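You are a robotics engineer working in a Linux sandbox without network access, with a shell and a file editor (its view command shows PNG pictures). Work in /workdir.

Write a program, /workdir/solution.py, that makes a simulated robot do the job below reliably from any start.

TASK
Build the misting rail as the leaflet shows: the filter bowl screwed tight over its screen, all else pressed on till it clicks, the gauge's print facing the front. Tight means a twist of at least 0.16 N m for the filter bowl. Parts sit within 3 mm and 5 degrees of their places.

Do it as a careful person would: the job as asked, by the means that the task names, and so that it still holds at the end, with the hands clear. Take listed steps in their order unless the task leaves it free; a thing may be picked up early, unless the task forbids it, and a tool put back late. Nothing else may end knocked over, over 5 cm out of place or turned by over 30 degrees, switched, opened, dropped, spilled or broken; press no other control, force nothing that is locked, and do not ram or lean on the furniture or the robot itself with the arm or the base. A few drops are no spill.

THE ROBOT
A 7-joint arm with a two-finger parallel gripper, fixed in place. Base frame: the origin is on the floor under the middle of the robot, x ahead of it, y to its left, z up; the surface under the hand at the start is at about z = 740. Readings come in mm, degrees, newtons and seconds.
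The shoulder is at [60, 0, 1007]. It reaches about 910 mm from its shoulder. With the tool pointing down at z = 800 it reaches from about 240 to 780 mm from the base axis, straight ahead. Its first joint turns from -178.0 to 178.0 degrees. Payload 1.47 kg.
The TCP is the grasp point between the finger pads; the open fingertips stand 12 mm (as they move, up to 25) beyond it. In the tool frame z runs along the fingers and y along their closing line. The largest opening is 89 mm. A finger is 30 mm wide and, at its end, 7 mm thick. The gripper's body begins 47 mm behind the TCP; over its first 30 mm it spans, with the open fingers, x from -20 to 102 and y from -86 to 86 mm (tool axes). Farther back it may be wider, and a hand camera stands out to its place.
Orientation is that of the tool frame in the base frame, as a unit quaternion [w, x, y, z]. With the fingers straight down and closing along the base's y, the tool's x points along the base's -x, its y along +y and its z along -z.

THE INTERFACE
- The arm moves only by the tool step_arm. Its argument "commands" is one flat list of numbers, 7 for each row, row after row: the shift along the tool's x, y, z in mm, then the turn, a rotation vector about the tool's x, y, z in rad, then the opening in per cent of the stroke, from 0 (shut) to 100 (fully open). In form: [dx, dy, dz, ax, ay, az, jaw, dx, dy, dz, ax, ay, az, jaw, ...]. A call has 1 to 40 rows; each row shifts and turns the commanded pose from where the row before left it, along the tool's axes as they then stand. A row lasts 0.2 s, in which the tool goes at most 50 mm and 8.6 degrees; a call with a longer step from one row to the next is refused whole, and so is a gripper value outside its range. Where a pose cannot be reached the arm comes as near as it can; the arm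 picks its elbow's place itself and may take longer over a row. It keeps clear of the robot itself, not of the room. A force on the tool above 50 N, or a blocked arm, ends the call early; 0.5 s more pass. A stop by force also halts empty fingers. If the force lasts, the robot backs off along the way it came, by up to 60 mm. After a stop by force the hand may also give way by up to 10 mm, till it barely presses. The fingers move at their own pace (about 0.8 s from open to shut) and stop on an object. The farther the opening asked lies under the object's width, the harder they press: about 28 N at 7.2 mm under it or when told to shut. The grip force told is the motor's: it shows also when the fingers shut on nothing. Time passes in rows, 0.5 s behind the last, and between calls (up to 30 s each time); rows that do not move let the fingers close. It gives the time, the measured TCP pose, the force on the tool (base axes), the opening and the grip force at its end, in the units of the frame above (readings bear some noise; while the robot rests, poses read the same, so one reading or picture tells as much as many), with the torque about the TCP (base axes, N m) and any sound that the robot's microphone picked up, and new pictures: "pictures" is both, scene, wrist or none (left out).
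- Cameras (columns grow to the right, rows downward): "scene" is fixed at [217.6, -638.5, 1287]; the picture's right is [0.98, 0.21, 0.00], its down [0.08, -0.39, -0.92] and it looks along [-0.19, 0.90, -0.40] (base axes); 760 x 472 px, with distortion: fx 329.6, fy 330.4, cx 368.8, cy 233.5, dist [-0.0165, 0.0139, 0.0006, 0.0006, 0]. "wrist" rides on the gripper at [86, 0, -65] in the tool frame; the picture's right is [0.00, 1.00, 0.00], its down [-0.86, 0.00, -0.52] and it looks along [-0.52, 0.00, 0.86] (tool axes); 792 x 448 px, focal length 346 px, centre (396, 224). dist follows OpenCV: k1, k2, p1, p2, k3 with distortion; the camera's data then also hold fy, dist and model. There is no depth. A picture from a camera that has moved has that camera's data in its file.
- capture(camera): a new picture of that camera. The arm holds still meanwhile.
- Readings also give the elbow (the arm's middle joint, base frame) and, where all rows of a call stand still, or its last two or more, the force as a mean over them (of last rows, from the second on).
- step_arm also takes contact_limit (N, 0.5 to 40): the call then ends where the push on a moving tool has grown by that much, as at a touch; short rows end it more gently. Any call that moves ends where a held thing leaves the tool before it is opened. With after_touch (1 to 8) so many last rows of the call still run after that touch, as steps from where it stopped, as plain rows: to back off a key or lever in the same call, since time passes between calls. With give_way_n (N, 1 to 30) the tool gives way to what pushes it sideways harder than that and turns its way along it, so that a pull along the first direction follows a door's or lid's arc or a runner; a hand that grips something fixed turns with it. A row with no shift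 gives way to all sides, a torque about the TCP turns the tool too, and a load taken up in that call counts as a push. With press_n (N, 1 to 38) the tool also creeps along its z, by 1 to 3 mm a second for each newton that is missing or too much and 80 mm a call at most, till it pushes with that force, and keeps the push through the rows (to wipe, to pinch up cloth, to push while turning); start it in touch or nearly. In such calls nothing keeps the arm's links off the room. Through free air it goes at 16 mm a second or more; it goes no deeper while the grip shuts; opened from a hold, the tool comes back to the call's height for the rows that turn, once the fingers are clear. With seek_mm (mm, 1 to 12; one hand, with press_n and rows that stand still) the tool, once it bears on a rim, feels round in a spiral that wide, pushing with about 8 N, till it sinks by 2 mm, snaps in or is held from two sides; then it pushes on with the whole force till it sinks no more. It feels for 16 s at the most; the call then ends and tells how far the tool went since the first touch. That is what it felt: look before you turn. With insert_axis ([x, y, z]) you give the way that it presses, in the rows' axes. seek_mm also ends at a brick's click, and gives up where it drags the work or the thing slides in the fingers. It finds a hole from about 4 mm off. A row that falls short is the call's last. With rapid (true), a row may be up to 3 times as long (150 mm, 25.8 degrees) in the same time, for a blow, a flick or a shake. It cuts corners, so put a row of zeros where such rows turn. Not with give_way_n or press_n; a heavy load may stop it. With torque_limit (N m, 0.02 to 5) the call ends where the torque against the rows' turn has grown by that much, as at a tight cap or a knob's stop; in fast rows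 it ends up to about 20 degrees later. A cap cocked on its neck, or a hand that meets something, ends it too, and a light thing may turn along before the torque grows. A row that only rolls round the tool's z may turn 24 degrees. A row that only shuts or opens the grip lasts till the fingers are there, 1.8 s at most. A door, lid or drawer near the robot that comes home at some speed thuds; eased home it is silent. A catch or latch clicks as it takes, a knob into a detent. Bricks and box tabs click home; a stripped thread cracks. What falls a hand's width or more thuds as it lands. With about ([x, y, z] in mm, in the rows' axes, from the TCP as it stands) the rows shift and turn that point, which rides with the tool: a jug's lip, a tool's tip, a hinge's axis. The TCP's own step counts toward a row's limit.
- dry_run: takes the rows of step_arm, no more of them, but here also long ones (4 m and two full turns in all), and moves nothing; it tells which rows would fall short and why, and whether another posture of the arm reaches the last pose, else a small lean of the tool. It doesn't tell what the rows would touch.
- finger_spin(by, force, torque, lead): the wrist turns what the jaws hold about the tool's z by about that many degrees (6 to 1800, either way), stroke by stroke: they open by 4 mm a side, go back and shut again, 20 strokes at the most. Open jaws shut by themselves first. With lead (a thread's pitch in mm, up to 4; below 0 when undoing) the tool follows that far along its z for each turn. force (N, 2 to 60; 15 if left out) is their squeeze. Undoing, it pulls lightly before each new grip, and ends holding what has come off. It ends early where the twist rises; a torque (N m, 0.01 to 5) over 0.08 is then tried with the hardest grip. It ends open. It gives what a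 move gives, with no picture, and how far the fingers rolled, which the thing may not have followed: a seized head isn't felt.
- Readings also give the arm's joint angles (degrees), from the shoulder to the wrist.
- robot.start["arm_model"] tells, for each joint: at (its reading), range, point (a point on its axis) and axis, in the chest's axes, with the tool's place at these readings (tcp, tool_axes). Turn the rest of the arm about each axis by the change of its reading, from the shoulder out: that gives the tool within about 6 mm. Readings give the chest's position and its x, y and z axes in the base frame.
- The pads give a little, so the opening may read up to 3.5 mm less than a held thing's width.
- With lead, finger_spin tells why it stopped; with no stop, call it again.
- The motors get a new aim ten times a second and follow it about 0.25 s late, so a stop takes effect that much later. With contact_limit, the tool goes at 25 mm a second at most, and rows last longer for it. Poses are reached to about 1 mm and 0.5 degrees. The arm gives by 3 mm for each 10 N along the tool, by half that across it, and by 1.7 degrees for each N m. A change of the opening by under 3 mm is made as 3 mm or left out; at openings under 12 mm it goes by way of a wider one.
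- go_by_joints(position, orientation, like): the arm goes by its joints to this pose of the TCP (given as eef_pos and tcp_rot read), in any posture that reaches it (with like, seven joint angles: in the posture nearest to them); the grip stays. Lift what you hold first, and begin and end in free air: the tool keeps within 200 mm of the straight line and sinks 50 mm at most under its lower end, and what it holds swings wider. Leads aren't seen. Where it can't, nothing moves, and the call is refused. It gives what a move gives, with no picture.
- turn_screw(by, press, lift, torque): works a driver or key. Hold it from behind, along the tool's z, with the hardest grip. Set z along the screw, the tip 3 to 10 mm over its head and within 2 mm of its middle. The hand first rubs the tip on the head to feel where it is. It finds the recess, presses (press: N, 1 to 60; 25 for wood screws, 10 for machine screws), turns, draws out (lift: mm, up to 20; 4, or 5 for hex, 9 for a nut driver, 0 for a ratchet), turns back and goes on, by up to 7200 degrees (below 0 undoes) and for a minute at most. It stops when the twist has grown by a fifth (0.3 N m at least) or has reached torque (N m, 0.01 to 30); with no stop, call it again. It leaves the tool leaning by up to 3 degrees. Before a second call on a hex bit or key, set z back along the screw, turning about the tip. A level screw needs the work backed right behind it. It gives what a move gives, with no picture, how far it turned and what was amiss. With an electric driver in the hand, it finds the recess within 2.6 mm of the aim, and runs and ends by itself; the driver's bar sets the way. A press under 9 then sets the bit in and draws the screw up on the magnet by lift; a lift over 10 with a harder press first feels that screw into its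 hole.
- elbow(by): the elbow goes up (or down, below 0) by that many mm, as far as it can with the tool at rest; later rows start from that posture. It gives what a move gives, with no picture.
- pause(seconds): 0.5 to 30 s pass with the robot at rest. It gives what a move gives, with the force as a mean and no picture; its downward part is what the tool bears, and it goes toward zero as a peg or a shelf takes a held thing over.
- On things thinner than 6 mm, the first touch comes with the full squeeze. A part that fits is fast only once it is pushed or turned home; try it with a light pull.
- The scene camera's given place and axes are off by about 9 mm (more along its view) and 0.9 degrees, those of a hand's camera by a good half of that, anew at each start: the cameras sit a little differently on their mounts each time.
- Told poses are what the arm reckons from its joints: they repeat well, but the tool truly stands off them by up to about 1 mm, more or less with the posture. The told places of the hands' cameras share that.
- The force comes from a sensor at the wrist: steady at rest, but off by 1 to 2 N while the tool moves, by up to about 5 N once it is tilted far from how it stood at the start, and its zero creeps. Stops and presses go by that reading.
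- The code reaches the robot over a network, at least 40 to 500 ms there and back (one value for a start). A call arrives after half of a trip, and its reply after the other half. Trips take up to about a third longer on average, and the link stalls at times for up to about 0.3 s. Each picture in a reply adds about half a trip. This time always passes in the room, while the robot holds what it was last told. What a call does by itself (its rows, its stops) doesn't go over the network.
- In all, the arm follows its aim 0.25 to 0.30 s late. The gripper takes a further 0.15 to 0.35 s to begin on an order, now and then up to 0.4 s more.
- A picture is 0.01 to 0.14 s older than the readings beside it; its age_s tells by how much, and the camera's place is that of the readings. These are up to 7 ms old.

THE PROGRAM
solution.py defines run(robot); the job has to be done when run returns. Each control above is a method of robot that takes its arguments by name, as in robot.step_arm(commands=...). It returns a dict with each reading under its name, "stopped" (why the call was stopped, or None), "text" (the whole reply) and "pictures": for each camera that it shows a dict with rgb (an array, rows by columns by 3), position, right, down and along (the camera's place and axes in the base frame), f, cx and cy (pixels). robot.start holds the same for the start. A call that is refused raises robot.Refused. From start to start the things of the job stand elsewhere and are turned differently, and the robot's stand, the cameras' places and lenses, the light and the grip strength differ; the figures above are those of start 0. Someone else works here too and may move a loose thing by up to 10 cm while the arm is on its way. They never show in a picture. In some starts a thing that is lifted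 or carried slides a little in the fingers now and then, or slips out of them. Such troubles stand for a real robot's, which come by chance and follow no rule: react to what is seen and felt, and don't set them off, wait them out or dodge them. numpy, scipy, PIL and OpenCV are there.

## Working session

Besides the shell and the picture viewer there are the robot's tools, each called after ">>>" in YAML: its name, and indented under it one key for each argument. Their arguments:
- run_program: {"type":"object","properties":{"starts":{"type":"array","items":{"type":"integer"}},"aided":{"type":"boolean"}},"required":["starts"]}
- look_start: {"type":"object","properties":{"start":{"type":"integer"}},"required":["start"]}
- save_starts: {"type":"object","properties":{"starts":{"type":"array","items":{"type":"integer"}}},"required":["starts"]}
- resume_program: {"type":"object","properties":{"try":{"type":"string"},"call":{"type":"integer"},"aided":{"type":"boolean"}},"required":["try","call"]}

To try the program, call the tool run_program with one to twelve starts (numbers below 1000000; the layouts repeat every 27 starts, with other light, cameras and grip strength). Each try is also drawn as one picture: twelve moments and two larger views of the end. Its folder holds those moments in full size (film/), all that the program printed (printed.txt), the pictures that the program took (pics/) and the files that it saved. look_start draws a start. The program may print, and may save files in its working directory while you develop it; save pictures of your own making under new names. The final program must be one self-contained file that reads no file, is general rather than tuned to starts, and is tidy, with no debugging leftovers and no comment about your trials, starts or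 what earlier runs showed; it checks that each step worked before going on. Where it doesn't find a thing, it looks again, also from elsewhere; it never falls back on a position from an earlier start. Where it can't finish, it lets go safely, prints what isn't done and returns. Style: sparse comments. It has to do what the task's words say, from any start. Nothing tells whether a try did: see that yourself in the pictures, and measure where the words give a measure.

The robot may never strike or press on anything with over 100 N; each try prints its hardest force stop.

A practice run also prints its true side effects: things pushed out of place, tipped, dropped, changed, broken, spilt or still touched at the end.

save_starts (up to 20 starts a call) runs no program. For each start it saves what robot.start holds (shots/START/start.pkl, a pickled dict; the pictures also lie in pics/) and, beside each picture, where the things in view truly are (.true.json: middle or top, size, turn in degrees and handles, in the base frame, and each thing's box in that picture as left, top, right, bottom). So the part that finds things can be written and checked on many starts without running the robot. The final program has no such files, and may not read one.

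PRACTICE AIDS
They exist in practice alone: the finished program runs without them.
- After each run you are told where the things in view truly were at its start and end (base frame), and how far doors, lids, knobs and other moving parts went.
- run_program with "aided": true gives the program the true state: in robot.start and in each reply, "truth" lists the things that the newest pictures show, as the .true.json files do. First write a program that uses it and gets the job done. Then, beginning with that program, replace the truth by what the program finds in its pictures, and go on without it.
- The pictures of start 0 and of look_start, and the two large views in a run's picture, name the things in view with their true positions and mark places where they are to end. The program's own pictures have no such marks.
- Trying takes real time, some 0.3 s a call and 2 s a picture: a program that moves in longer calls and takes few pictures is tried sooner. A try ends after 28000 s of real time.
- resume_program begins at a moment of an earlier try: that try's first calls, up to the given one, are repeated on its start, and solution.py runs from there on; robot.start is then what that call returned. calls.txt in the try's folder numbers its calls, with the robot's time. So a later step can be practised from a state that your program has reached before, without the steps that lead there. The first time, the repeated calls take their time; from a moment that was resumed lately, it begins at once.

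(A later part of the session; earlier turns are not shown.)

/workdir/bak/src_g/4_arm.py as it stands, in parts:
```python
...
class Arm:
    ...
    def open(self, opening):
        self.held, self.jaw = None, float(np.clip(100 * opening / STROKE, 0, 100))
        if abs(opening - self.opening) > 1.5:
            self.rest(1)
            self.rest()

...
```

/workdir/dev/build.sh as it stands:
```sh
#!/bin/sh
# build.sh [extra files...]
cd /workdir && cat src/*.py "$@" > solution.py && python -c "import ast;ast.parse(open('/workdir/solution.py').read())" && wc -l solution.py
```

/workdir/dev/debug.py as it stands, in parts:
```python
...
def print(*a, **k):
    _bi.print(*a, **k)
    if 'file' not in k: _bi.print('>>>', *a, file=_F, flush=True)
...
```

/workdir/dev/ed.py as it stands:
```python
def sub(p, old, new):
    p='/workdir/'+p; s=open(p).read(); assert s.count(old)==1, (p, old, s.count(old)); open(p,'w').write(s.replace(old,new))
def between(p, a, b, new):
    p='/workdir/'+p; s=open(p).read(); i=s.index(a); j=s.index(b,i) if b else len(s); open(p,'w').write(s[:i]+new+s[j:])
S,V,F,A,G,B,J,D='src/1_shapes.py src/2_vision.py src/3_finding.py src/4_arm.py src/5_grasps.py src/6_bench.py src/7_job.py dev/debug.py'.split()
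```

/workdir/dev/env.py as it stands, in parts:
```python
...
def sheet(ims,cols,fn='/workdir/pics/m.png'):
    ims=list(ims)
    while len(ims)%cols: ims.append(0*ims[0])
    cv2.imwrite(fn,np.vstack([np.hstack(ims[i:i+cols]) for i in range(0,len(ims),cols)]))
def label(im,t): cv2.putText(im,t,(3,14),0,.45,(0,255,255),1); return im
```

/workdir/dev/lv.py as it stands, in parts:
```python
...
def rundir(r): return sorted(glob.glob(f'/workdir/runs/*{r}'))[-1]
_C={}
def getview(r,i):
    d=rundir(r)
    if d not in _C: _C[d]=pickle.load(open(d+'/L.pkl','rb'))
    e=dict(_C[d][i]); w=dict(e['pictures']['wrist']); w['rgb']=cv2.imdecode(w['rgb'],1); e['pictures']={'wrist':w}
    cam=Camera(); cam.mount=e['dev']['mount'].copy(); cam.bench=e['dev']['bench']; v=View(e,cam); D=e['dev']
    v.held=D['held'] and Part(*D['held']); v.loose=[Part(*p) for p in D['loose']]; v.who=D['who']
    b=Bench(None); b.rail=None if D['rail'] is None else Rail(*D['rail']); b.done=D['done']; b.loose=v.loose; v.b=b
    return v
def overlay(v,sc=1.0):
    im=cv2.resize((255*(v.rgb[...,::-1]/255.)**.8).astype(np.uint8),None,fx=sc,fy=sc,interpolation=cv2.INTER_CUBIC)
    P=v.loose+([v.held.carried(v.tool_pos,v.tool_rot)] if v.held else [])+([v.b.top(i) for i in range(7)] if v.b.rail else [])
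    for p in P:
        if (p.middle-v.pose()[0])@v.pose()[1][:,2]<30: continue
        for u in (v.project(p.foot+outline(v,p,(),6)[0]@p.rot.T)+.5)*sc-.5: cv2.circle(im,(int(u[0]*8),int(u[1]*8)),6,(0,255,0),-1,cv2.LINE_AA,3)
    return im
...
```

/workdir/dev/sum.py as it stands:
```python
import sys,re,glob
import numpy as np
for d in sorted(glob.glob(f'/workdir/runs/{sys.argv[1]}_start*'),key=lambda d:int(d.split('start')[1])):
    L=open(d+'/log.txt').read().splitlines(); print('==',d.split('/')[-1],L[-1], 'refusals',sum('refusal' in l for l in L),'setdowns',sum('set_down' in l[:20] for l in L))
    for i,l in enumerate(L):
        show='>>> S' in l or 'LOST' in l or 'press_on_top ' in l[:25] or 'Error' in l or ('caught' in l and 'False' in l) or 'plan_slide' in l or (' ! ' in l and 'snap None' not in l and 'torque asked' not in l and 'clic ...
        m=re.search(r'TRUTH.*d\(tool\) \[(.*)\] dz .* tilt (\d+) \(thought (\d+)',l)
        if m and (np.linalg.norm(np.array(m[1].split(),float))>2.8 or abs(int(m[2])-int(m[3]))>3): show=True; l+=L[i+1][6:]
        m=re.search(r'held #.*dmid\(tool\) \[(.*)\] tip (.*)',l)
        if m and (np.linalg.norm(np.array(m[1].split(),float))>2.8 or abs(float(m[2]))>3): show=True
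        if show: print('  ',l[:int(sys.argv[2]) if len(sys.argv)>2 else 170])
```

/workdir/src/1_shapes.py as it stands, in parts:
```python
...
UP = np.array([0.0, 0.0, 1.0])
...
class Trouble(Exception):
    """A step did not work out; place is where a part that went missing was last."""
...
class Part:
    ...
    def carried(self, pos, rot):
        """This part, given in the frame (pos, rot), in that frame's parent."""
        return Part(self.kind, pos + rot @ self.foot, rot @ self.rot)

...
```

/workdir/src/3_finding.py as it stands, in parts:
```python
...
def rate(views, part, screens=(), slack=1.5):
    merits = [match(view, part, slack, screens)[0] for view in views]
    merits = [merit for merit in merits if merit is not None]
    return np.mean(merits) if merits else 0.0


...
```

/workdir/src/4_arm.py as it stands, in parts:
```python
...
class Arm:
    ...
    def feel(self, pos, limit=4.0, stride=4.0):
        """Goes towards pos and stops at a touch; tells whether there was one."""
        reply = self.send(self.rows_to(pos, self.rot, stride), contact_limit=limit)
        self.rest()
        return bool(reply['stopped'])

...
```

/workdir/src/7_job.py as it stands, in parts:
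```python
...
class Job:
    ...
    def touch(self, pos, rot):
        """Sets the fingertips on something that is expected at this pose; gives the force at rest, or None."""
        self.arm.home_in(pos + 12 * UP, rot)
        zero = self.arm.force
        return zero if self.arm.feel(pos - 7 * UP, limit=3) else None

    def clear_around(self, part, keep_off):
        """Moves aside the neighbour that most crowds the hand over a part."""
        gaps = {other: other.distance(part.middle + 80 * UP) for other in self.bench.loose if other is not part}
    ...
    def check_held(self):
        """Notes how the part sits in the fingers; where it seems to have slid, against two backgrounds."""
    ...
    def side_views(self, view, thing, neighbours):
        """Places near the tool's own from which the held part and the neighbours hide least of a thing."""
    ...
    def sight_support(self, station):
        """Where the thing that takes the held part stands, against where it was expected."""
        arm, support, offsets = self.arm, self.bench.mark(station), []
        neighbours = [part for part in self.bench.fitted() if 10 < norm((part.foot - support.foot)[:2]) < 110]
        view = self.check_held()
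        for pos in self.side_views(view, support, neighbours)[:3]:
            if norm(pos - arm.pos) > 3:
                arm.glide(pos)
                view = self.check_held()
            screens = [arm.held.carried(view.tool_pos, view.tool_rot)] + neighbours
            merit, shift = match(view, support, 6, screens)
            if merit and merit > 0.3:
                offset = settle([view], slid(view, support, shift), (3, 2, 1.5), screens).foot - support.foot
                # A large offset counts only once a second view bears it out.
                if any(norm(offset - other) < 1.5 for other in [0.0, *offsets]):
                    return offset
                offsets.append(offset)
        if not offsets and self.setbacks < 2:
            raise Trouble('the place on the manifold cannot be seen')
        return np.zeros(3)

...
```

>>> run_program:
  starts: [321,322,323,324,325,326,327]

```text
start 321: the program ran to its end; ended at 1011 s after 540 calls; force stops 0; side effects: none; picture: runs/073_start321/film.png
truly, at the start (base frame, mm): mist manifold middle [658.0, 203.0, 768.0], turned -82.0 degrees; filter screen middle [479.0, 519.0, 757.0], turned -118.0 degrees; filter bowl middle [637.0, 546.0, 767.0], turned -112.0 degrees; valve wheel middle [598.0, 458.0, 753.0], turned -121.0 degrees; pressure gauge middle [512.0, 355.0, 755.0], turned -60.0 degrees; long riser middle [500.0, 257.0, 808.0], turned -85.0 degrees; blue nozzle middle [442.0, 151.0, 750.0], turned 176.0 degrees; short riser middle [511.0, 125.0, 788.0], turned -85.0 degrees; orange nozzle middle [488.0, 12.0, 750.0], turned -42.0 degrees; short riser middle [507.0, 169.0, 788.0], turned -85.0 degrees; orange nozzle middle [545.0, 63.0, 750.0], turned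 -132.0 degrees; long riser middle [503.0, 213.0, 808.0], turned -85.0 degrees; blue nozzle middle [756.0, 210.0, 750.0], turned -136.0 degrees; peg strip middle [505.0, 191.0, 753.0], turned -85.0 degrees
truly, at the end (base frame, mm): mist manifold middle [658.0, 203.0, 768.0], turned -82.0 degrees; filter screen middle [638.0, 334.0, 801.0], turned -140.0 degrees; filter bowl middle [639.0, 334.0, 804.0], turned -117.0 degrees; valve wheel middle [647.0, 279.0, 789.0], turned 177.0 degrees; pressure gauge middle [655.0, 225.0, 791.0], turned -82.0 degrees; long riser middle [662.0, 175.0, 830.0], turned -98.0 degrees; blue nozzle middle [662.0, 175.0, 885.0], turned -162.0 degrees; short riser middle [668.0, 134.0, 810.0], turned -86.0 degrees; orange nozzle middle [674.0, 92.0, 845.0], turned -81.0 degrees; short riser middle [674.0, 92.0, 810.0], turned -88.0 degrees; orange nozzle middle [668.0, 134.0, 845.0], turned -163.0 degrees; long riser middle [681.0, 51.0, 830.0], turned -107.0 degrees; blue nozzle middle [681.0, 51.0, 885.0], turned 157.0 degrees
The misting rail is built.

start 322: the program ran to its end; ended at 974 s after 546 calls; force stops 0; side effects: none; picture: runs/073_start322/film.png
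truly, at the start (base frame, mm): mist manifold middle [709.0, 222.0, 768.0], turned -89.0 degrees; filter screen middle [513.0, 459.0, 757.0], turned -38.0 degrees; filter bowl middle [598.0, 408.0, 759.0], turned -129.0 degrees; valve wheel middle [456.0, 314.0, 753.0], turned 29.0 degrees; pressure gauge middle [515.0, 383.0, 755.0], turned -146.0 degrees; long riser middle [535.0, 148.0, 808.0], turned -91.0 degrees; blue nozzle middle [601.0, 228.0, 750.0], turned -98.0 degrees; short riser middle [531.0, 16.0, 788.0], turned -91.0 degrees; orange nozzle middle [458.0, 147.0, 750.0], turned 59.0 degrees; short riser middle [532.0, 60.0, 788.0], turned -91.0 degrees; orange nozzle middle [510.0, -94.0, 750.0], turned -32.0 degrees; long riser middle [534.0, 104.0, 808.0], turned -91.0 degrees; blue nozzle middle [457.0, -2.0, 750.0], turned -85.0 degrees
truly, at the end (base frame, mm): mist manifold middle [679.0, 195.0, 768.0], turned -89.0 degrees; filter screen middle [675.0, 327.0, 801.0], turned -55.0 degrees; filter bowl middle [676.0, 327.0, 804.0], turned -140.0 degrees; valve wheel middle [677.0, 272.0, 789.0], turned -30.0 degrees; pressure gauge middle [679.0, 217.0, 791.0], turned -89.0 degrees; long riser middle [680.0, 167.0, 830.0], turned -89.0 degrees; blue nozzle middle [683.0, 41.0, 885.0], turned -104.0 degrees; short riser middle [681.0, 125.0, 810.0], turned -79.0 degrees; orange nozzle middle [682.0, 83.0, 845.0], turned -88.0 degrees; short riser middle [682.0, 83.0, 810.0], turned -108.0 degrees; orange nozzle middle [681.0, 125.0, 845.0], turned -180.0 degrees; long riser middle [683.0, 41.0, 830.0], turned -100.0 degrees; blue nozzle middle [680.0, 167.0, 885.0], turned 142.0 degrees
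The misting rail is built.

start 323: the program ran to its end; ended at 1046 s after 538 calls; force stops 0; side effects: none; picture: runs/073_start323/film.png
truly, at the start (base frame, mm): mist manifold middle [702.0, 55.0, 768.0], turned 94.0 degrees; filter screen middle [573.0, 524.0, 757.0], turned -111.0 degrees; filter bowl middle [662.0, 483.0, 767.0], turned -79.0 degrees; valve wheel middle [560.0, 439.0, 753.0], turned 90.0 degrees; pressure gauge middle [589.0, 303.0, 755.0], turned 19.0 degrees; long riser middle [514.0, 264.0, 808.0], turned -92.0 degrees; blue nozzle middle [511.0, -99.0, 750.0], turned 55.0 degrees; short riser middle [509.0, 132.0, 788.0], turned -92.0 degrees; orange nozzle middle [579.0, -16.0, 750.0], turned -96.0 degrees; short riser middle [511.0, 176.0, 788.0], turned -92.0 degrees; orange nozzle middle [473.0, 73.0, 750.0], turned 9.0 degrees; long riser middle [512.0, 220.0, 808.0], turned -92.0 degrees; blue nozzle middle [606.0, 44.0, 750.0], turned 86.0 degrees; peg strip middle [512.0, 198.0, 753.0], turned -92.0 degrees
truly, at the end (base frame, mm): mist manifold middle [701.0, 55.0, 768.0], turned 94.0 degrees; filter screen middle [709.0, -76.0, 801.0], turned -176.0 degrees; filter bowl middle [710.0, -77.0, 804.0], turned 122.0 degrees; valve wheel middle [706.0, -22.0, 789.0], turned 73.0 degrees; pressure gauge middle [703.0, 33.0, 791.0], turned 94.0 degrees; long riser middle [691.0, 209.0, 830.0], turned -107.0 degrees; blue nozzle middle [700.0, 83.0, 885.0], turned 178.0 degrees; short riser middle [697.0, 125.0, 810.0], turned -97.0 degrees; orange nozzle middle [694.0, 167.0, 845.0], turned -176.0 degrees; short riser middle [694.0, 167.0, 810.0], turned -118.0 degrees; orange nozzle middle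 [697.0, 125.0, 845.0], turned -179.0 degrees; long riser middle [700.0, 83.0, 830.0], turned -108.0 degrees; blue nozzle middle [691.0, 208.0, 885.0], turned 114.0 degrees
The misting rail is built.

start 324: the program ran to its end; ended at 1126 s after 553 calls; force stops 0; side effects: none; picture: runs/073_start324/film.png
truly, at the start (base frame, mm): mist manifold middle [560.0, 332.0, 768.0], turned -37.0 degrees; filter screen middle [288.0, 344.0, 757.0], turned -18.0 degrees; filter bowl middle [469.0, 578.0, 759.0], turned 60.0 degrees; valve wheel middle [285.0, 566.0, 753.0], turned -153.0 degrees; pressure gauge middle [387.0, 263.0, 755.0], turned 53.0 degrees; long riser middle [489.0, 235.0, 808.0], turned -74.0 degrees; blue nozzle middle [619.0, 71.0, 750.0], turned 152.0 degrees; short riser middle [525.0, 108.0, 788.0], turned -74.0 degrees; orange nozzle middle [659.0, 23.0, 750.0], turned 17.0 degrees; short riser middle [513.0, 151.0, 788.0], turned -74.0 degrees; orange nozzle middle [837.0, 147.0, 750.0], turned 123.0 degrees; long riser middle [501.0, 193.0, 808.0], turned -74.0 degrees; blue nozzle middle [557.0, -14.0, 750.0], turned -85.0 degrees; peg strip middle [507.0, 172.0, 753.0], turned -74.0 degrees
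truly, at the end (base frame, mm): mist manifold middle [560.0, 332.0, 768.0], turned -37.0 degrees; filter screen middle [453.0, 410.0, 801.0], turned -26.0 degrees; filter bowl middle [454.0, 410.0, 804.0], turned -134.0 degrees; valve wheel middle [498.0, 378.0, 789.0], turned -150.0 degrees; pressure gauge middle [542.0, 345.0, 791.0], turned -37.0 degrees; long riser middle [582.0, 315.0, 830.0], turned -71.0 degrees; blue nozzle middle [582.0, 315.0, 885.0], turned -147.0 degrees; short riser middle [616.0, 290.0, 810.0], turned -61.0 degrees; orange nozzle middle [616.0, 290.0, 845.0], turned -147.0 degrees; short riser middle [650.0, 265.0, 810.0], turned -82.0 degrees; orange nozzle middle [650.0, 265.0, 845.0], turned -84.0 degrees; long riser middle [683.0, 240.0, 830.0], turned -74.0 degrees; blue nozzle middle [684.0, 240.0, 885.0], turned -157.0 degrees
The misting rail is built.

start 325: the program ran to its end; ended at 1301 s after 683 calls; force stops 1, the hardest at 51 N; side effects: none; picture: runs/073_start325/film.png
truly, at the start (base frame, mm): mist manifold middle [617.0, 322.0, 768.0], turned -109.0 degrees; filter screen middle [493.0, 547.0, 757.0], turned -119.0 degrees; filter bowl middle [689.0, 584.0, 767.0], turned -68.0 degrees; valve wheel middle [461.0, 608.0, 753.0], turned 117.0 degrees; pressure gauge middle [420.0, 382.0, 755.0], turned -50.0 degrees; long riser middle [478.0, 307.0, 808.0], turned -94.0 degrees; blue nozzle middle [409.0, -14.0, 750.0], turned -22.0 degrees; short riser middle [469.0, 175.0, 788.0], turned -94.0 degrees; orange nozzle middle [471.0, 67.0, 750.0], turned -71.0 degrees; short riser middle [472.0, 219.0, 788.0], turned -94.0 degrees; orange nozzle middle [632.0, 102.0, 750.0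], turned 35.0 degrees; long riser middle [475.0, 263.0, 808.0], turned -94.0 degrees; blue nozzle middle [394.0, 210.0, 750.0], turned 177.0 degrees; peg strip middle [473.0, 241.0, 753.0], turned -94.0 degrees
truly, at the end (base frame, mm): mist manifold middle [591.0, 280.0, 768.0], turned -108.0 degrees; filter screen middle [630.0, 405.0, 801.0], turned -139.0 degrees; filter bowl middle [631.0, 405.0, 804.0], turned -69.0 degrees; valve wheel middle [614.0, 353.0, 789.0], turned 98.0 degrees; pressure gauge middle [597.0, 301.0, 791.0], turned -108.0 degrees; long riser middle [544.0, 133.0, 830.0], turned -112.0 degrees; blue nozzle middle [544.0, 133.0, 885.0], turned -83.0 degrees; short riser middle [569.0, 213.0, 810.0], turned -91.0 degrees; orange nozzle middle [556.0, 173.0, 845.0], turned -108.0 degrees; short riser middle [556.0, 173.0, 810.0], turned -101.0 degrees; orange nozzle middle [569.0, 213.0, 845.0], turned 152.0 degrees; long riser middle [582.0, 253.0, 830.0], turned -108.0 degrees; blue nozzle middle [582.0, 253.0, 885.0], turned -168.0 degrees; peg strip middle [473.0, 241.0, 753.0], turned -94.0 degrees
Setback: stopped in row 3: the force on the tool passed its limit at 51 N (the readings are from after the stop); the commanded pose is now the measured one.
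Setback: the blue nozzle offers no sure grasp.
The misting rail is built.

start 326: the program ran to its end; ended at 1074 s after 521 calls; force stops 0; side effects: none; picture: runs/073_start326/film.png
truly, at the start (base frame, mm): mist manifold middle [301.0, 501.0, 768.0], turned -171.0 degrees; filter screen middle [-11.0, 559.0, 757.0], turned -84.0 degrees; filter bowl middle [68.0, 569.0, 759.0], turned 10.0 degrees; valve wheel middle [-10.0, 621.0, 753.0], turned -34.0 degrees; pressure gauge middle [132.0, 314.0, 755.0], turned 46.0 degrees; long riser middle [321.0, 385.0, 808.0], turned -25.0 degrees; blue nozzle middle [525.0, 478.0, 750.0], turned -87.0 degrees; short riser middle [441.0, 329.0, 788.0], turned -25.0 degrees; orange nozzle middle [580.0, 399.0, 750.0], turned -64.0 degrees; short riser middle [401.0, 347.0, 788.0], turned -25.0 degrees; orange nozzle middle [587.0, 342.0, 750.0], turned -2.0 degrees; long riser middle [361.0, 366.0, 808.0], turned -25.0 degrees; blue nozzle middle [521.0, 295.0, 750.0], turned -18.0 degrees; peg strip middle [381.0, 357.0, 753.0], turned -25.0 degrees
truly, at the end (base frame, mm): mist manifold middle [301.0, 501.0, 768.0], turned -171.0 degrees; filter screen middle [431.0, 521.0, 801.0], turned -130.0 degrees; filter bowl middle [432.0, 522.0, 804.0], turned -28.0 degrees; valve wheel middle [377.0, 513.0, 789.0], turned -66.0 degrees; pressure gauge middle [323.0, 505.0, 791.0], turned -171.0 degrees; long riser middle [149.0, 477.0, 830.0], turned -6.0 degrees; blue nozzle middle [274.0, 497.0, 885.0], turned -20.0 degrees; short riser middle [232.0, 490.0, 810.0], turned 3.0 degrees; orange nozzle middle [232.0, 490.0, 845.0], turned -87.0 degrees; short riser middle [191.0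, 484.0, 810.0], turned -7.0 degrees; orange nozzle middle [191.0, 484.0, 845.0], turned -171.0 degrees; long riser middle [274.0, 497.0, 830.0], turned -6.0 degrees; blue nozzle middle [149.0, 477.0, 885.0], turned -161.0 degrees
Setback: the filter screen is not where it was seen.
The misting rail is built.

start 327: the program ran to its end; ended at 950 s after 531 calls; force stops 0; side effects: none; picture: runs/073_start327/film.png
truly, at the start (base frame, mm): mist manifold middle [195.0, 619.0, 768.0], turned -179.0 degrees; filter screen middle [-84.0, 602.0, 757.0], turned -46.0 degrees; filter bowl middle [27.0, 459.0, 767.0], turned 33.0 degrees; valve wheel middle [84.0, 534.0, 753.0], turned -83.0 degrees; pressure gauge middle [-1.0, 526.0, 755.0], turned 97.0 degrees; long riser middle [136.0, 453.0, 808.0], turned -10.0 degrees; blue nozzle middle [429.0, 493.0, 750.0], turned 97.0 degrees; short riser middle [266.0, 432.0, 788.0], turned -10.0 degrees; orange nozzle middle [349.0, 480.0, 750.0], turned 90.0 degrees; short riser middle [223.0, 439.0, 788.0], turned -10.0 degrees; orange nozzle middle [370.0, 407.0, 750.0], turned -78.0 degrees; long riser middle [179.0, 446.0, 808.0], turned -10.0 degrees; blue nozzle middle [272.0, 532.0, 750.0], turned 64.0 degrees; blue seedling pot middle [-210.0, 428.0, 787.0], turned 99.0 degrees; pink seedling pot middle [-225.0, 528.0, 787.0], turned 81.0 degrees; sight cap middle [-310.0, 388.0, 765.0], turned 0.0 degrees
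truly, at the end (base frame, mm): mist manifold middle [195.0, 619.0, 768.0], turned -179.0 degrees; filter screen middle [327.0, 619.0, 801.0], turned -84.0 degrees; filter bowl middle [327.0, 620.0, 804.0], turned 9.0 degrees; valve wheel middle [272.0, 620.0, 789.0], turned -43.0 degrees; pressure gauge middle [217.0, 619.0, 791.0], turned -180.0 degrees; long riser middle [41.0, 617.0, 830.0], turned 1.0 degrees; blue nozzle middle [167.0, 619.0, 885.0], turned -129.0 degrees; short riser middle [125.0, 618.0, 810.0], turned 11.0 degrees; orange nozzle middle [125.0, 618.0, 845.0], turned -100.0 degrees; short riser middle [83.0, 617.0, 810.0], turned -9.0 degrees; orange nozzle middle [83.0, 617.0, 845.0], turned -86.0 degrees; long riser middle [167.0, 618.0, 830.0], turned -9.0 degrees; blue nozzle middle [41.0, 617.0, 885.0], turned -55.0 degrees
Setback: the blue nozzle left the fingers.
The misting rail is built.
```

```bash
cd /workdir && python3 dev/sum.py 073 150 | grep -v "held #" | head -50
```

```text
== 073_start321 [1011] END done 12 cpu 66 refusals 3 setdowns 2
== 073_start322 [974] END done 12 cpu 66 refusals 1 setdowns 2
   [100] plan_slide (696.00) -> ([-30. -35.   0.] () .)  
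== 073_start323 [1046] END done 12 cpu 69 refusals 1 setdowns 1
   [913] caught  -> False z 879.8 
   [931] caught  -> False z 884.3 
== 073_start324 [1126] END done 12 cpu 89 refusals 1 setdowns 3
== 073_start325 [1301] END done 12 cpu 87 refusals 3 setdowns 2
   [111] plan_slide (696.00) -> ([-25. -55.   0.] () .)  
   [1036]    ! None stopped in row 3: the force on the tool passed its limit at 51 N (the readings are from after the stop); the commanded pose is now th
   >>> Setback: stopped in row 3: the force on the tool passed its limit at 51 N (the readings are from after the stop); the commanded pose is now the me
   >>> Setback: the blue nozzle offers no sure grasp.
== 073_start326 [1074] END done 12 cpu 81 refusals 4 setdowns 1
   >>> Setback: the filter screen is not where it was seen.
== 073_start327 [950] END done 12 cpu 72 refusals 1 setdowns 1
   [744]    ! None stopped in row 7: the held thing left the tool; the commanded pose is now the measured one
   [744]   LOST blue nozzle from [426.7 494.8 771.3] at [427.3 495.2 816.1] ['take', 'rise', '_g', 'glide', 'send', '_c', 'call'] 3, -8.2, 73.7, -36.4] |
   >>> Setback: the blue nozzle left the fingers.
```

```bash
cd /workdir && awk -F'[][]' '$2>=985 && $2<=1215' runs/073_start325/log.txt | grep -v "bear\|held #" | cut -c1-230 | head -50
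```

```text
[986]   feel False left [ 0.2 -0.1  0.7] F [-6.2 10.8 28.1]
[993]   feel True left [ 0.2  0.1 23. ] F [-2.9  4.2  0.4]
[1010]   feel False left [-0.2  0.   0.3] F [ 0.5  9.  34.5]
[1017]   feel True left [ 1.2  0.6 23.1] F [-3.3  3.4  2.1]
[1033]   feel False left [0.  0.  0.4] F [-12.2  -4.8  45.9]
[1036]    ! None stopped in row 3: the force on the tool passed its limit at 51 N (the readings are from after the stop); the commanded pose is now the measured one
[1043]   feel False left [ 0.1 -0.2 -1.2] F [-2.5  4.3 -0.7]
[1045]   refusal go_by_joints it found no way there; nothing moved [ 69.6  36.6 -22.5  81.7 -70.  101.5 116.2] [50.8 32.  -0.  99.2  0.  48.9  5.8]
[1072]   feel True left [ 0.1 -0.2  6. ] F [-0.7 -0.1  0.8]
[1077] set_down  -> None blue nozzle@[423.1 446.3 750. ]/[0.71, 0.71, 0.0] 
[1077] put_back () -> None  
[1085] locate_rail () -> None [589.8 277.2 252.3] 
[1085] plan (blue nozzle@[423.1 446.3 750. ]/[0.71, 0.71, 0.0] blue nozzle@[582.3 253.4 871. ] ()) -> (hold(75,w20,c1.1) . . None)  
[1094] sight  -> (0.49 blue nozzle@[445.6 466.1 750. ]/[-0.66, -0.75, 0.0]) #58 
[1094] plan (blue nozzle@[445.6 466.1 750. ]/[-0.66, -0.75, 0.0] blue nozzle@[582.3 253.4 871. ] ()) -> (hold(-30,w20,c1.7) . . None)  
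[1101] sight  -> (0.33 blue nozzle@[427.9 450.  750. ]/[0.79, 0.61, 0.0]) #59 
[1101] plan (blue nozzle@[427.9 450.  750. ]/[0.79, 0.61, 0.0] blue nozzle@[582.3 253.4 871. ] ()) -> (hold(75,w20,c1.1) . . None)  
[1108] sight  -> (0.48 blue nozzle@[446.3 465.  750. ]/[-0.75, -0.67, 0.0]) #60 
[1108] plan (blue nozzle@[446.3 465.  750. ]/[-0.75, -0.67, 0.0] blue nozzle@[582.3 253.4 871. ] ()) -> (hold(60,w20,c1.6) . . None)  
[1116] sight  -> (0.51 blue nozzle@[430.6 450.6 750. ]/[0.73, 0.68, 0.0]) #61 
[1116] plan (blue nozzle@[430.6 450.6 750. ]/[0.73, 0.68, 0.0] blue nozzle@[582.3 253.4 871. ] ()) -> (hold(75,w20,c1.1) . . None)  
[1124] sight  -> (0.50 blue nozzle@[445.9 465.6 750. ]/[-0.7, -0.72, 0.0]) #62 
[1162] examine (blue nozzle@[438.5 458.1 740. ] 0.78) -> (0.78 blue nozzle@[438.7 457.9 740. ]) #68 3s
[1162] adopt  -> None [] 
[1162] plan (blue nozzle@[438.7 457.9 740. ] blue nozzle@[582.3 253.4 871. ] ()) -> (hold(0,w20,c1.1) . . None)  
[1176] sight  -> (0.83 blue nozzle@[438.8 457.4 740. ]) #69 
[1188]   shut 19.6
[1196] sight_support  -> [ 0.2 -0.3  0. ]  
[1204]   feel True left [ 0.5  1.2 15. ] F [-1.   0.3  1. ]
[1215] caught  -> True z 878.2 
[1215]   press from depth allowance 11.2
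```

```bash
cd /workdir && awk -F'[][]' '$2>=915 && $2<=1080' runs/073_start325/log.txt | cut -c1-200 | head -50; python3 dev/lv.py 073_start325 c 54 55 56 58 59 60
```

```text
[930]   held #52 n1 m0.00 dmid(tool) [0. 0. 0.] tip 0.0
[934]   held #53 n1 m0.01 dmid(tool) [0. 0. 0.] tip 0.0
[937]   held #54 n1 m0.01 dmid(tool) [0. 0. 0.] tip 0.0
[937] sight_support  -> [0. 0. 0.]  
[945]   feel True left [ 0.1 -0.1 23.1] F [-3.   4.3  0.4]
[948]   bear 5: moved [ 0.9  0.  -0.1] F [-1.   0.1  4.4] 3s
[950]   feel False left [ 0.4 -0.1  0.7] F [-6.2  4.1 11.9]
[958]   feel True left [-0.1  0.4 23. ] F [-2.8  4.2  0.5]
[965]   bear 5: moved [-1.2  1.  -0.5] F [-1.2  0.8  4.3] 7s
[967]   feel False left [0.  0.1 0.7] F [ 1.6  1.1 16.7]
[974]   feel True left [ 1.3  0.  23.3] F [-2.6  3.9  0.2]
[984]   bear 5: moved [ 1.6 -1.7 -0.4] F [1.2 0.4 4.7] 10s
[986]   feel False left [ 0.2 -0.1  0.7] F [-6.2 10.8 28.1]
[993]   feel True left [ 0.2  0.1 23. ] F [-2.9  4.2  0.4]
[1007]   bear 5: moved [-4.7 -1.2 -0.7] F [-1.3  0.4  5.3] 14s
[1010]   feel False left [-0.2  0.   0.3] F [ 0.5  9.  34.5]
[1017]   feel True left [ 1.2  0.6 23.1] F [-3.3  3.4  2.1]
[1031]   bear 5: moved [ 9.   7.  -1.2] F [-0.7  0.8  5. ] 14s
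[1033]   feel False left [0.  0.  0.4] F [-12.2  -4.8  45.9]
[1036]    ! None stopped in row 3: the force on the tool passed its limit at 51 N (the readings are from after the stop); the commanded pose is now the measured one
[1043]   feel False left [ 0.1 -0.2 -1.2] F [-2.5  4.3 -0.7]
[1045]   refusal go_by_joints it found no way there; nothing moved [ 69.6  36.6 -22.5  81.7 -70.  101.5 116.2] [50.8 32.  -0.  99.2  0.  48.9  5.8]
[1063]   held #55 n1 m0.01 dmid(tool) [0. 0. 0.] tip 0.0
[1072]   feel True left [ 0.1 -0.2  6. ] F [-0.7 -0.1  0.8]
[1072]   bear 0.5: moved [0. 0. 0.] F [ 0.  -0.3  0.3] 0s
[1077] set_down  -> None blue nozzle@[423.1 446.3 750. ]/[0.71, 0.71, 0.0] 
[1077] put_back () -> None  
```

View /workdir/pics/m.png

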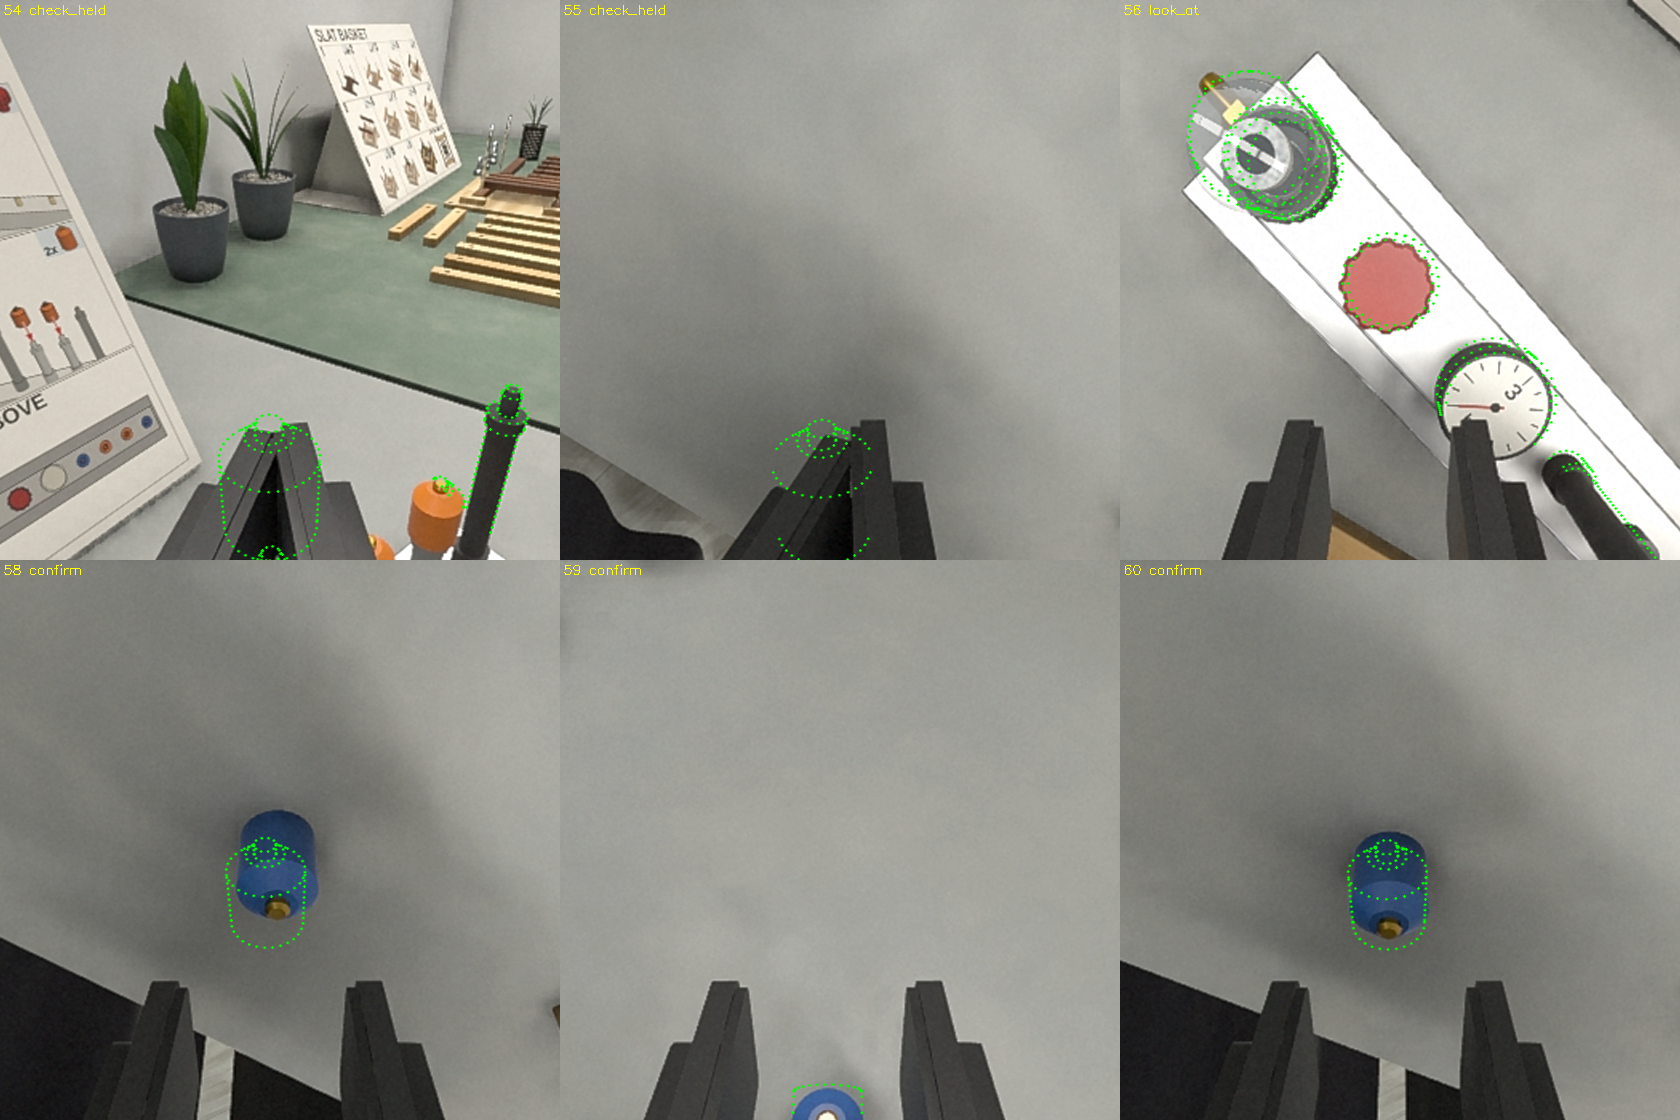

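```bash
cd /workdir && awk -F'[][]' '$2>=880 && $2<=931' runs/073_start325/log.txt | cut -c1-200 | tail -8; python3 - <<'EOF'
import sys; sys.argv=['x']
exec(open('/workdir/dev/lv.py').read().split("if __name__")[0])
r='073_start325'; ims=[]
for i in (51,52,53,55):
    v=getview(r,i); print(i,v.opening,_C[rundir(r)][i]['grasp_force'],v.held and (v.held.foot,v.held.axis,v.held.middle), v.tool_rot[:,2])
    ims.append(label(overlay(v,1.0)[100:,200:600].copy(),str(i)))
sheet(ims,4)
EOF
grep -h "held #" runs/0[4567]*/log.txt | awk '{m=substr($5,2)+0; b=int(m*20)/20; c[b]++} END{for(k in c) print k, c[k]}' | sort -n | head -10; grep "held #.* m0\.[01]" runs/0[4567]*/log.txt | cut -c1-110 | head -30
```

```text
[882]   LANDED orange nozzle lean 75 err x 0.8 y -0.0 z 0.9
[882]   bear 0.5: moved [0. 0. 0.] F [1.1 0.2 1.1] 0s
[887] plan (blue nozzle@[408.3 208.7 750. ]/[-1.0, 0.05, 0.0] blue nozzle@[583.6 253.3 871. ] ()) -> (hold(90,w20,c0.8) . . None)  
[893] sight  -> (0.75 blue nozzle@[408.1 209.5 750. ]/[-1.0, 0.05, 0.0]) #51 
[905]   shut 20.0
[908]   refusal go_by_joints it found no way there; nothing moved [  29.7    2.2    2.2  143.2   -0.3   34.5 -144.9] [ 72.5  23.2 -22.4  84.4 -76.1 106.7 106.6]
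[930]   held #52 n1 m0.00 dmid(tool) [0. 0. 0.] tip 0.0
51 32.0 0.1 None [ 0. -0. -1.]
52 16.0 22.3 (array([-9.09,  0.  , 18.32]), array([ 1., -0., -0.]), array([ 4.41,  0.  , 18.29])) [ 0.53 -0.85  0.  ]
53 16.0 21.7 (array([-9.09,  0.  , 18.32]), array([ 1., -0., -0.]), array([ 4.41,  0.  , 18.29])) [ 0.53 -0.85  0.  ]
55 14.0 22.3 (array([-9.09,  0.  , 18.32]), array([ 1., -0., -0.]), array([ 4.41,  0.  , 18.29])) [-0.  0. -1.]
0 84
0.15 1
0.2 8
0.25 2
0.35 36
0.4 104
0.45 228
0.5 388
0.55 640
0.6 389
runs/054_start249/log.txt:[381]   held #32 n1 m0.18 dmid(tool) [0. 0. 0.] tip 0.0
runs/073_start325/log.txt:[930]   held #52 n1 m0.00 dmid(tool) [0. 0. 0.] tip 0.0
runs/073_start325/log.txt:[934]   held #53 n1 m0.01 dmid(tool) [0. 0. 0.] tip 0.0
runs/073_start325/log.txt:[937]   held #54 n1 m0.01 dmid(tool) [0. 0. 0.] tip 0.0
runs/073_start325/log.txt:[1063]   held #55 n1 m0.01 dmid(tool) [0. 0. 0.] tip 0.0
```

View /workdir/pics/m.png

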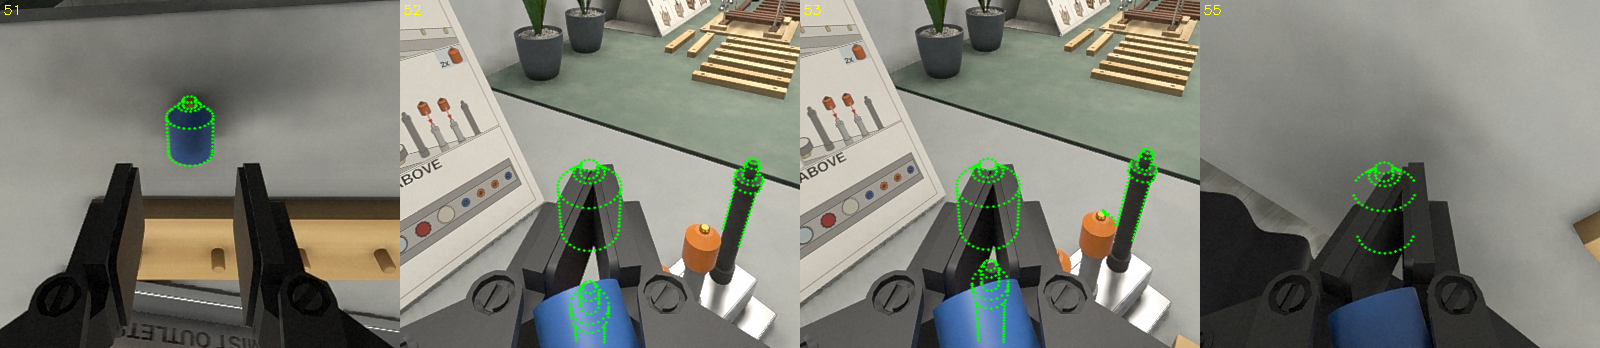

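```bash
cd /workdir && grep -h "held #" runs/0[4567]*/log.txt | awk '{m=substr($5,2)+0; if(m<0.05) print}' | grep -v "n[12] m" | head -3; cat > /tmp/e5.py <<'EOF'
exec(open('/workdir/dev/ed.py').read())
sub(J, """        view = self.check_held()
        for pos in self.side_views(view, support, neighbours)[:3]:
""", """        view = self.check_held()
        if rate([view], arm.held.carried(view.tool_pos, view.tool_rot)) < 0.1:
            raise Trouble(f'the {arm.held.kind} is not where it was gripped')
        for pos in self.side_views(view, support, neighbours)[:3]:
""")
sub(J, """                return zero
            if arm.feel(arm.pos + (clear - height) * UP, limit=6):
""", """                return zero
            clear = max(clear, height + 4)
            if arm.feel(arm.pos + (clear - height) * UP, limit=6):
""")
EOF
python3 /tmp/e5.py && dev/build.sh dev/debug.py
```

```text
[248]   held #29 m0.45 dmid(tool) [-0.1  0.3 -0.1] tip 0.0
[357]   held #32 m0.41 dmid(tool) [ 0.1 -0.5  0.1] tip -0.0
[394]   held #34 m0.59 dmid(tool) [ 0.1 -0.4  0.1] tip 0.0
2373 solution.py
```

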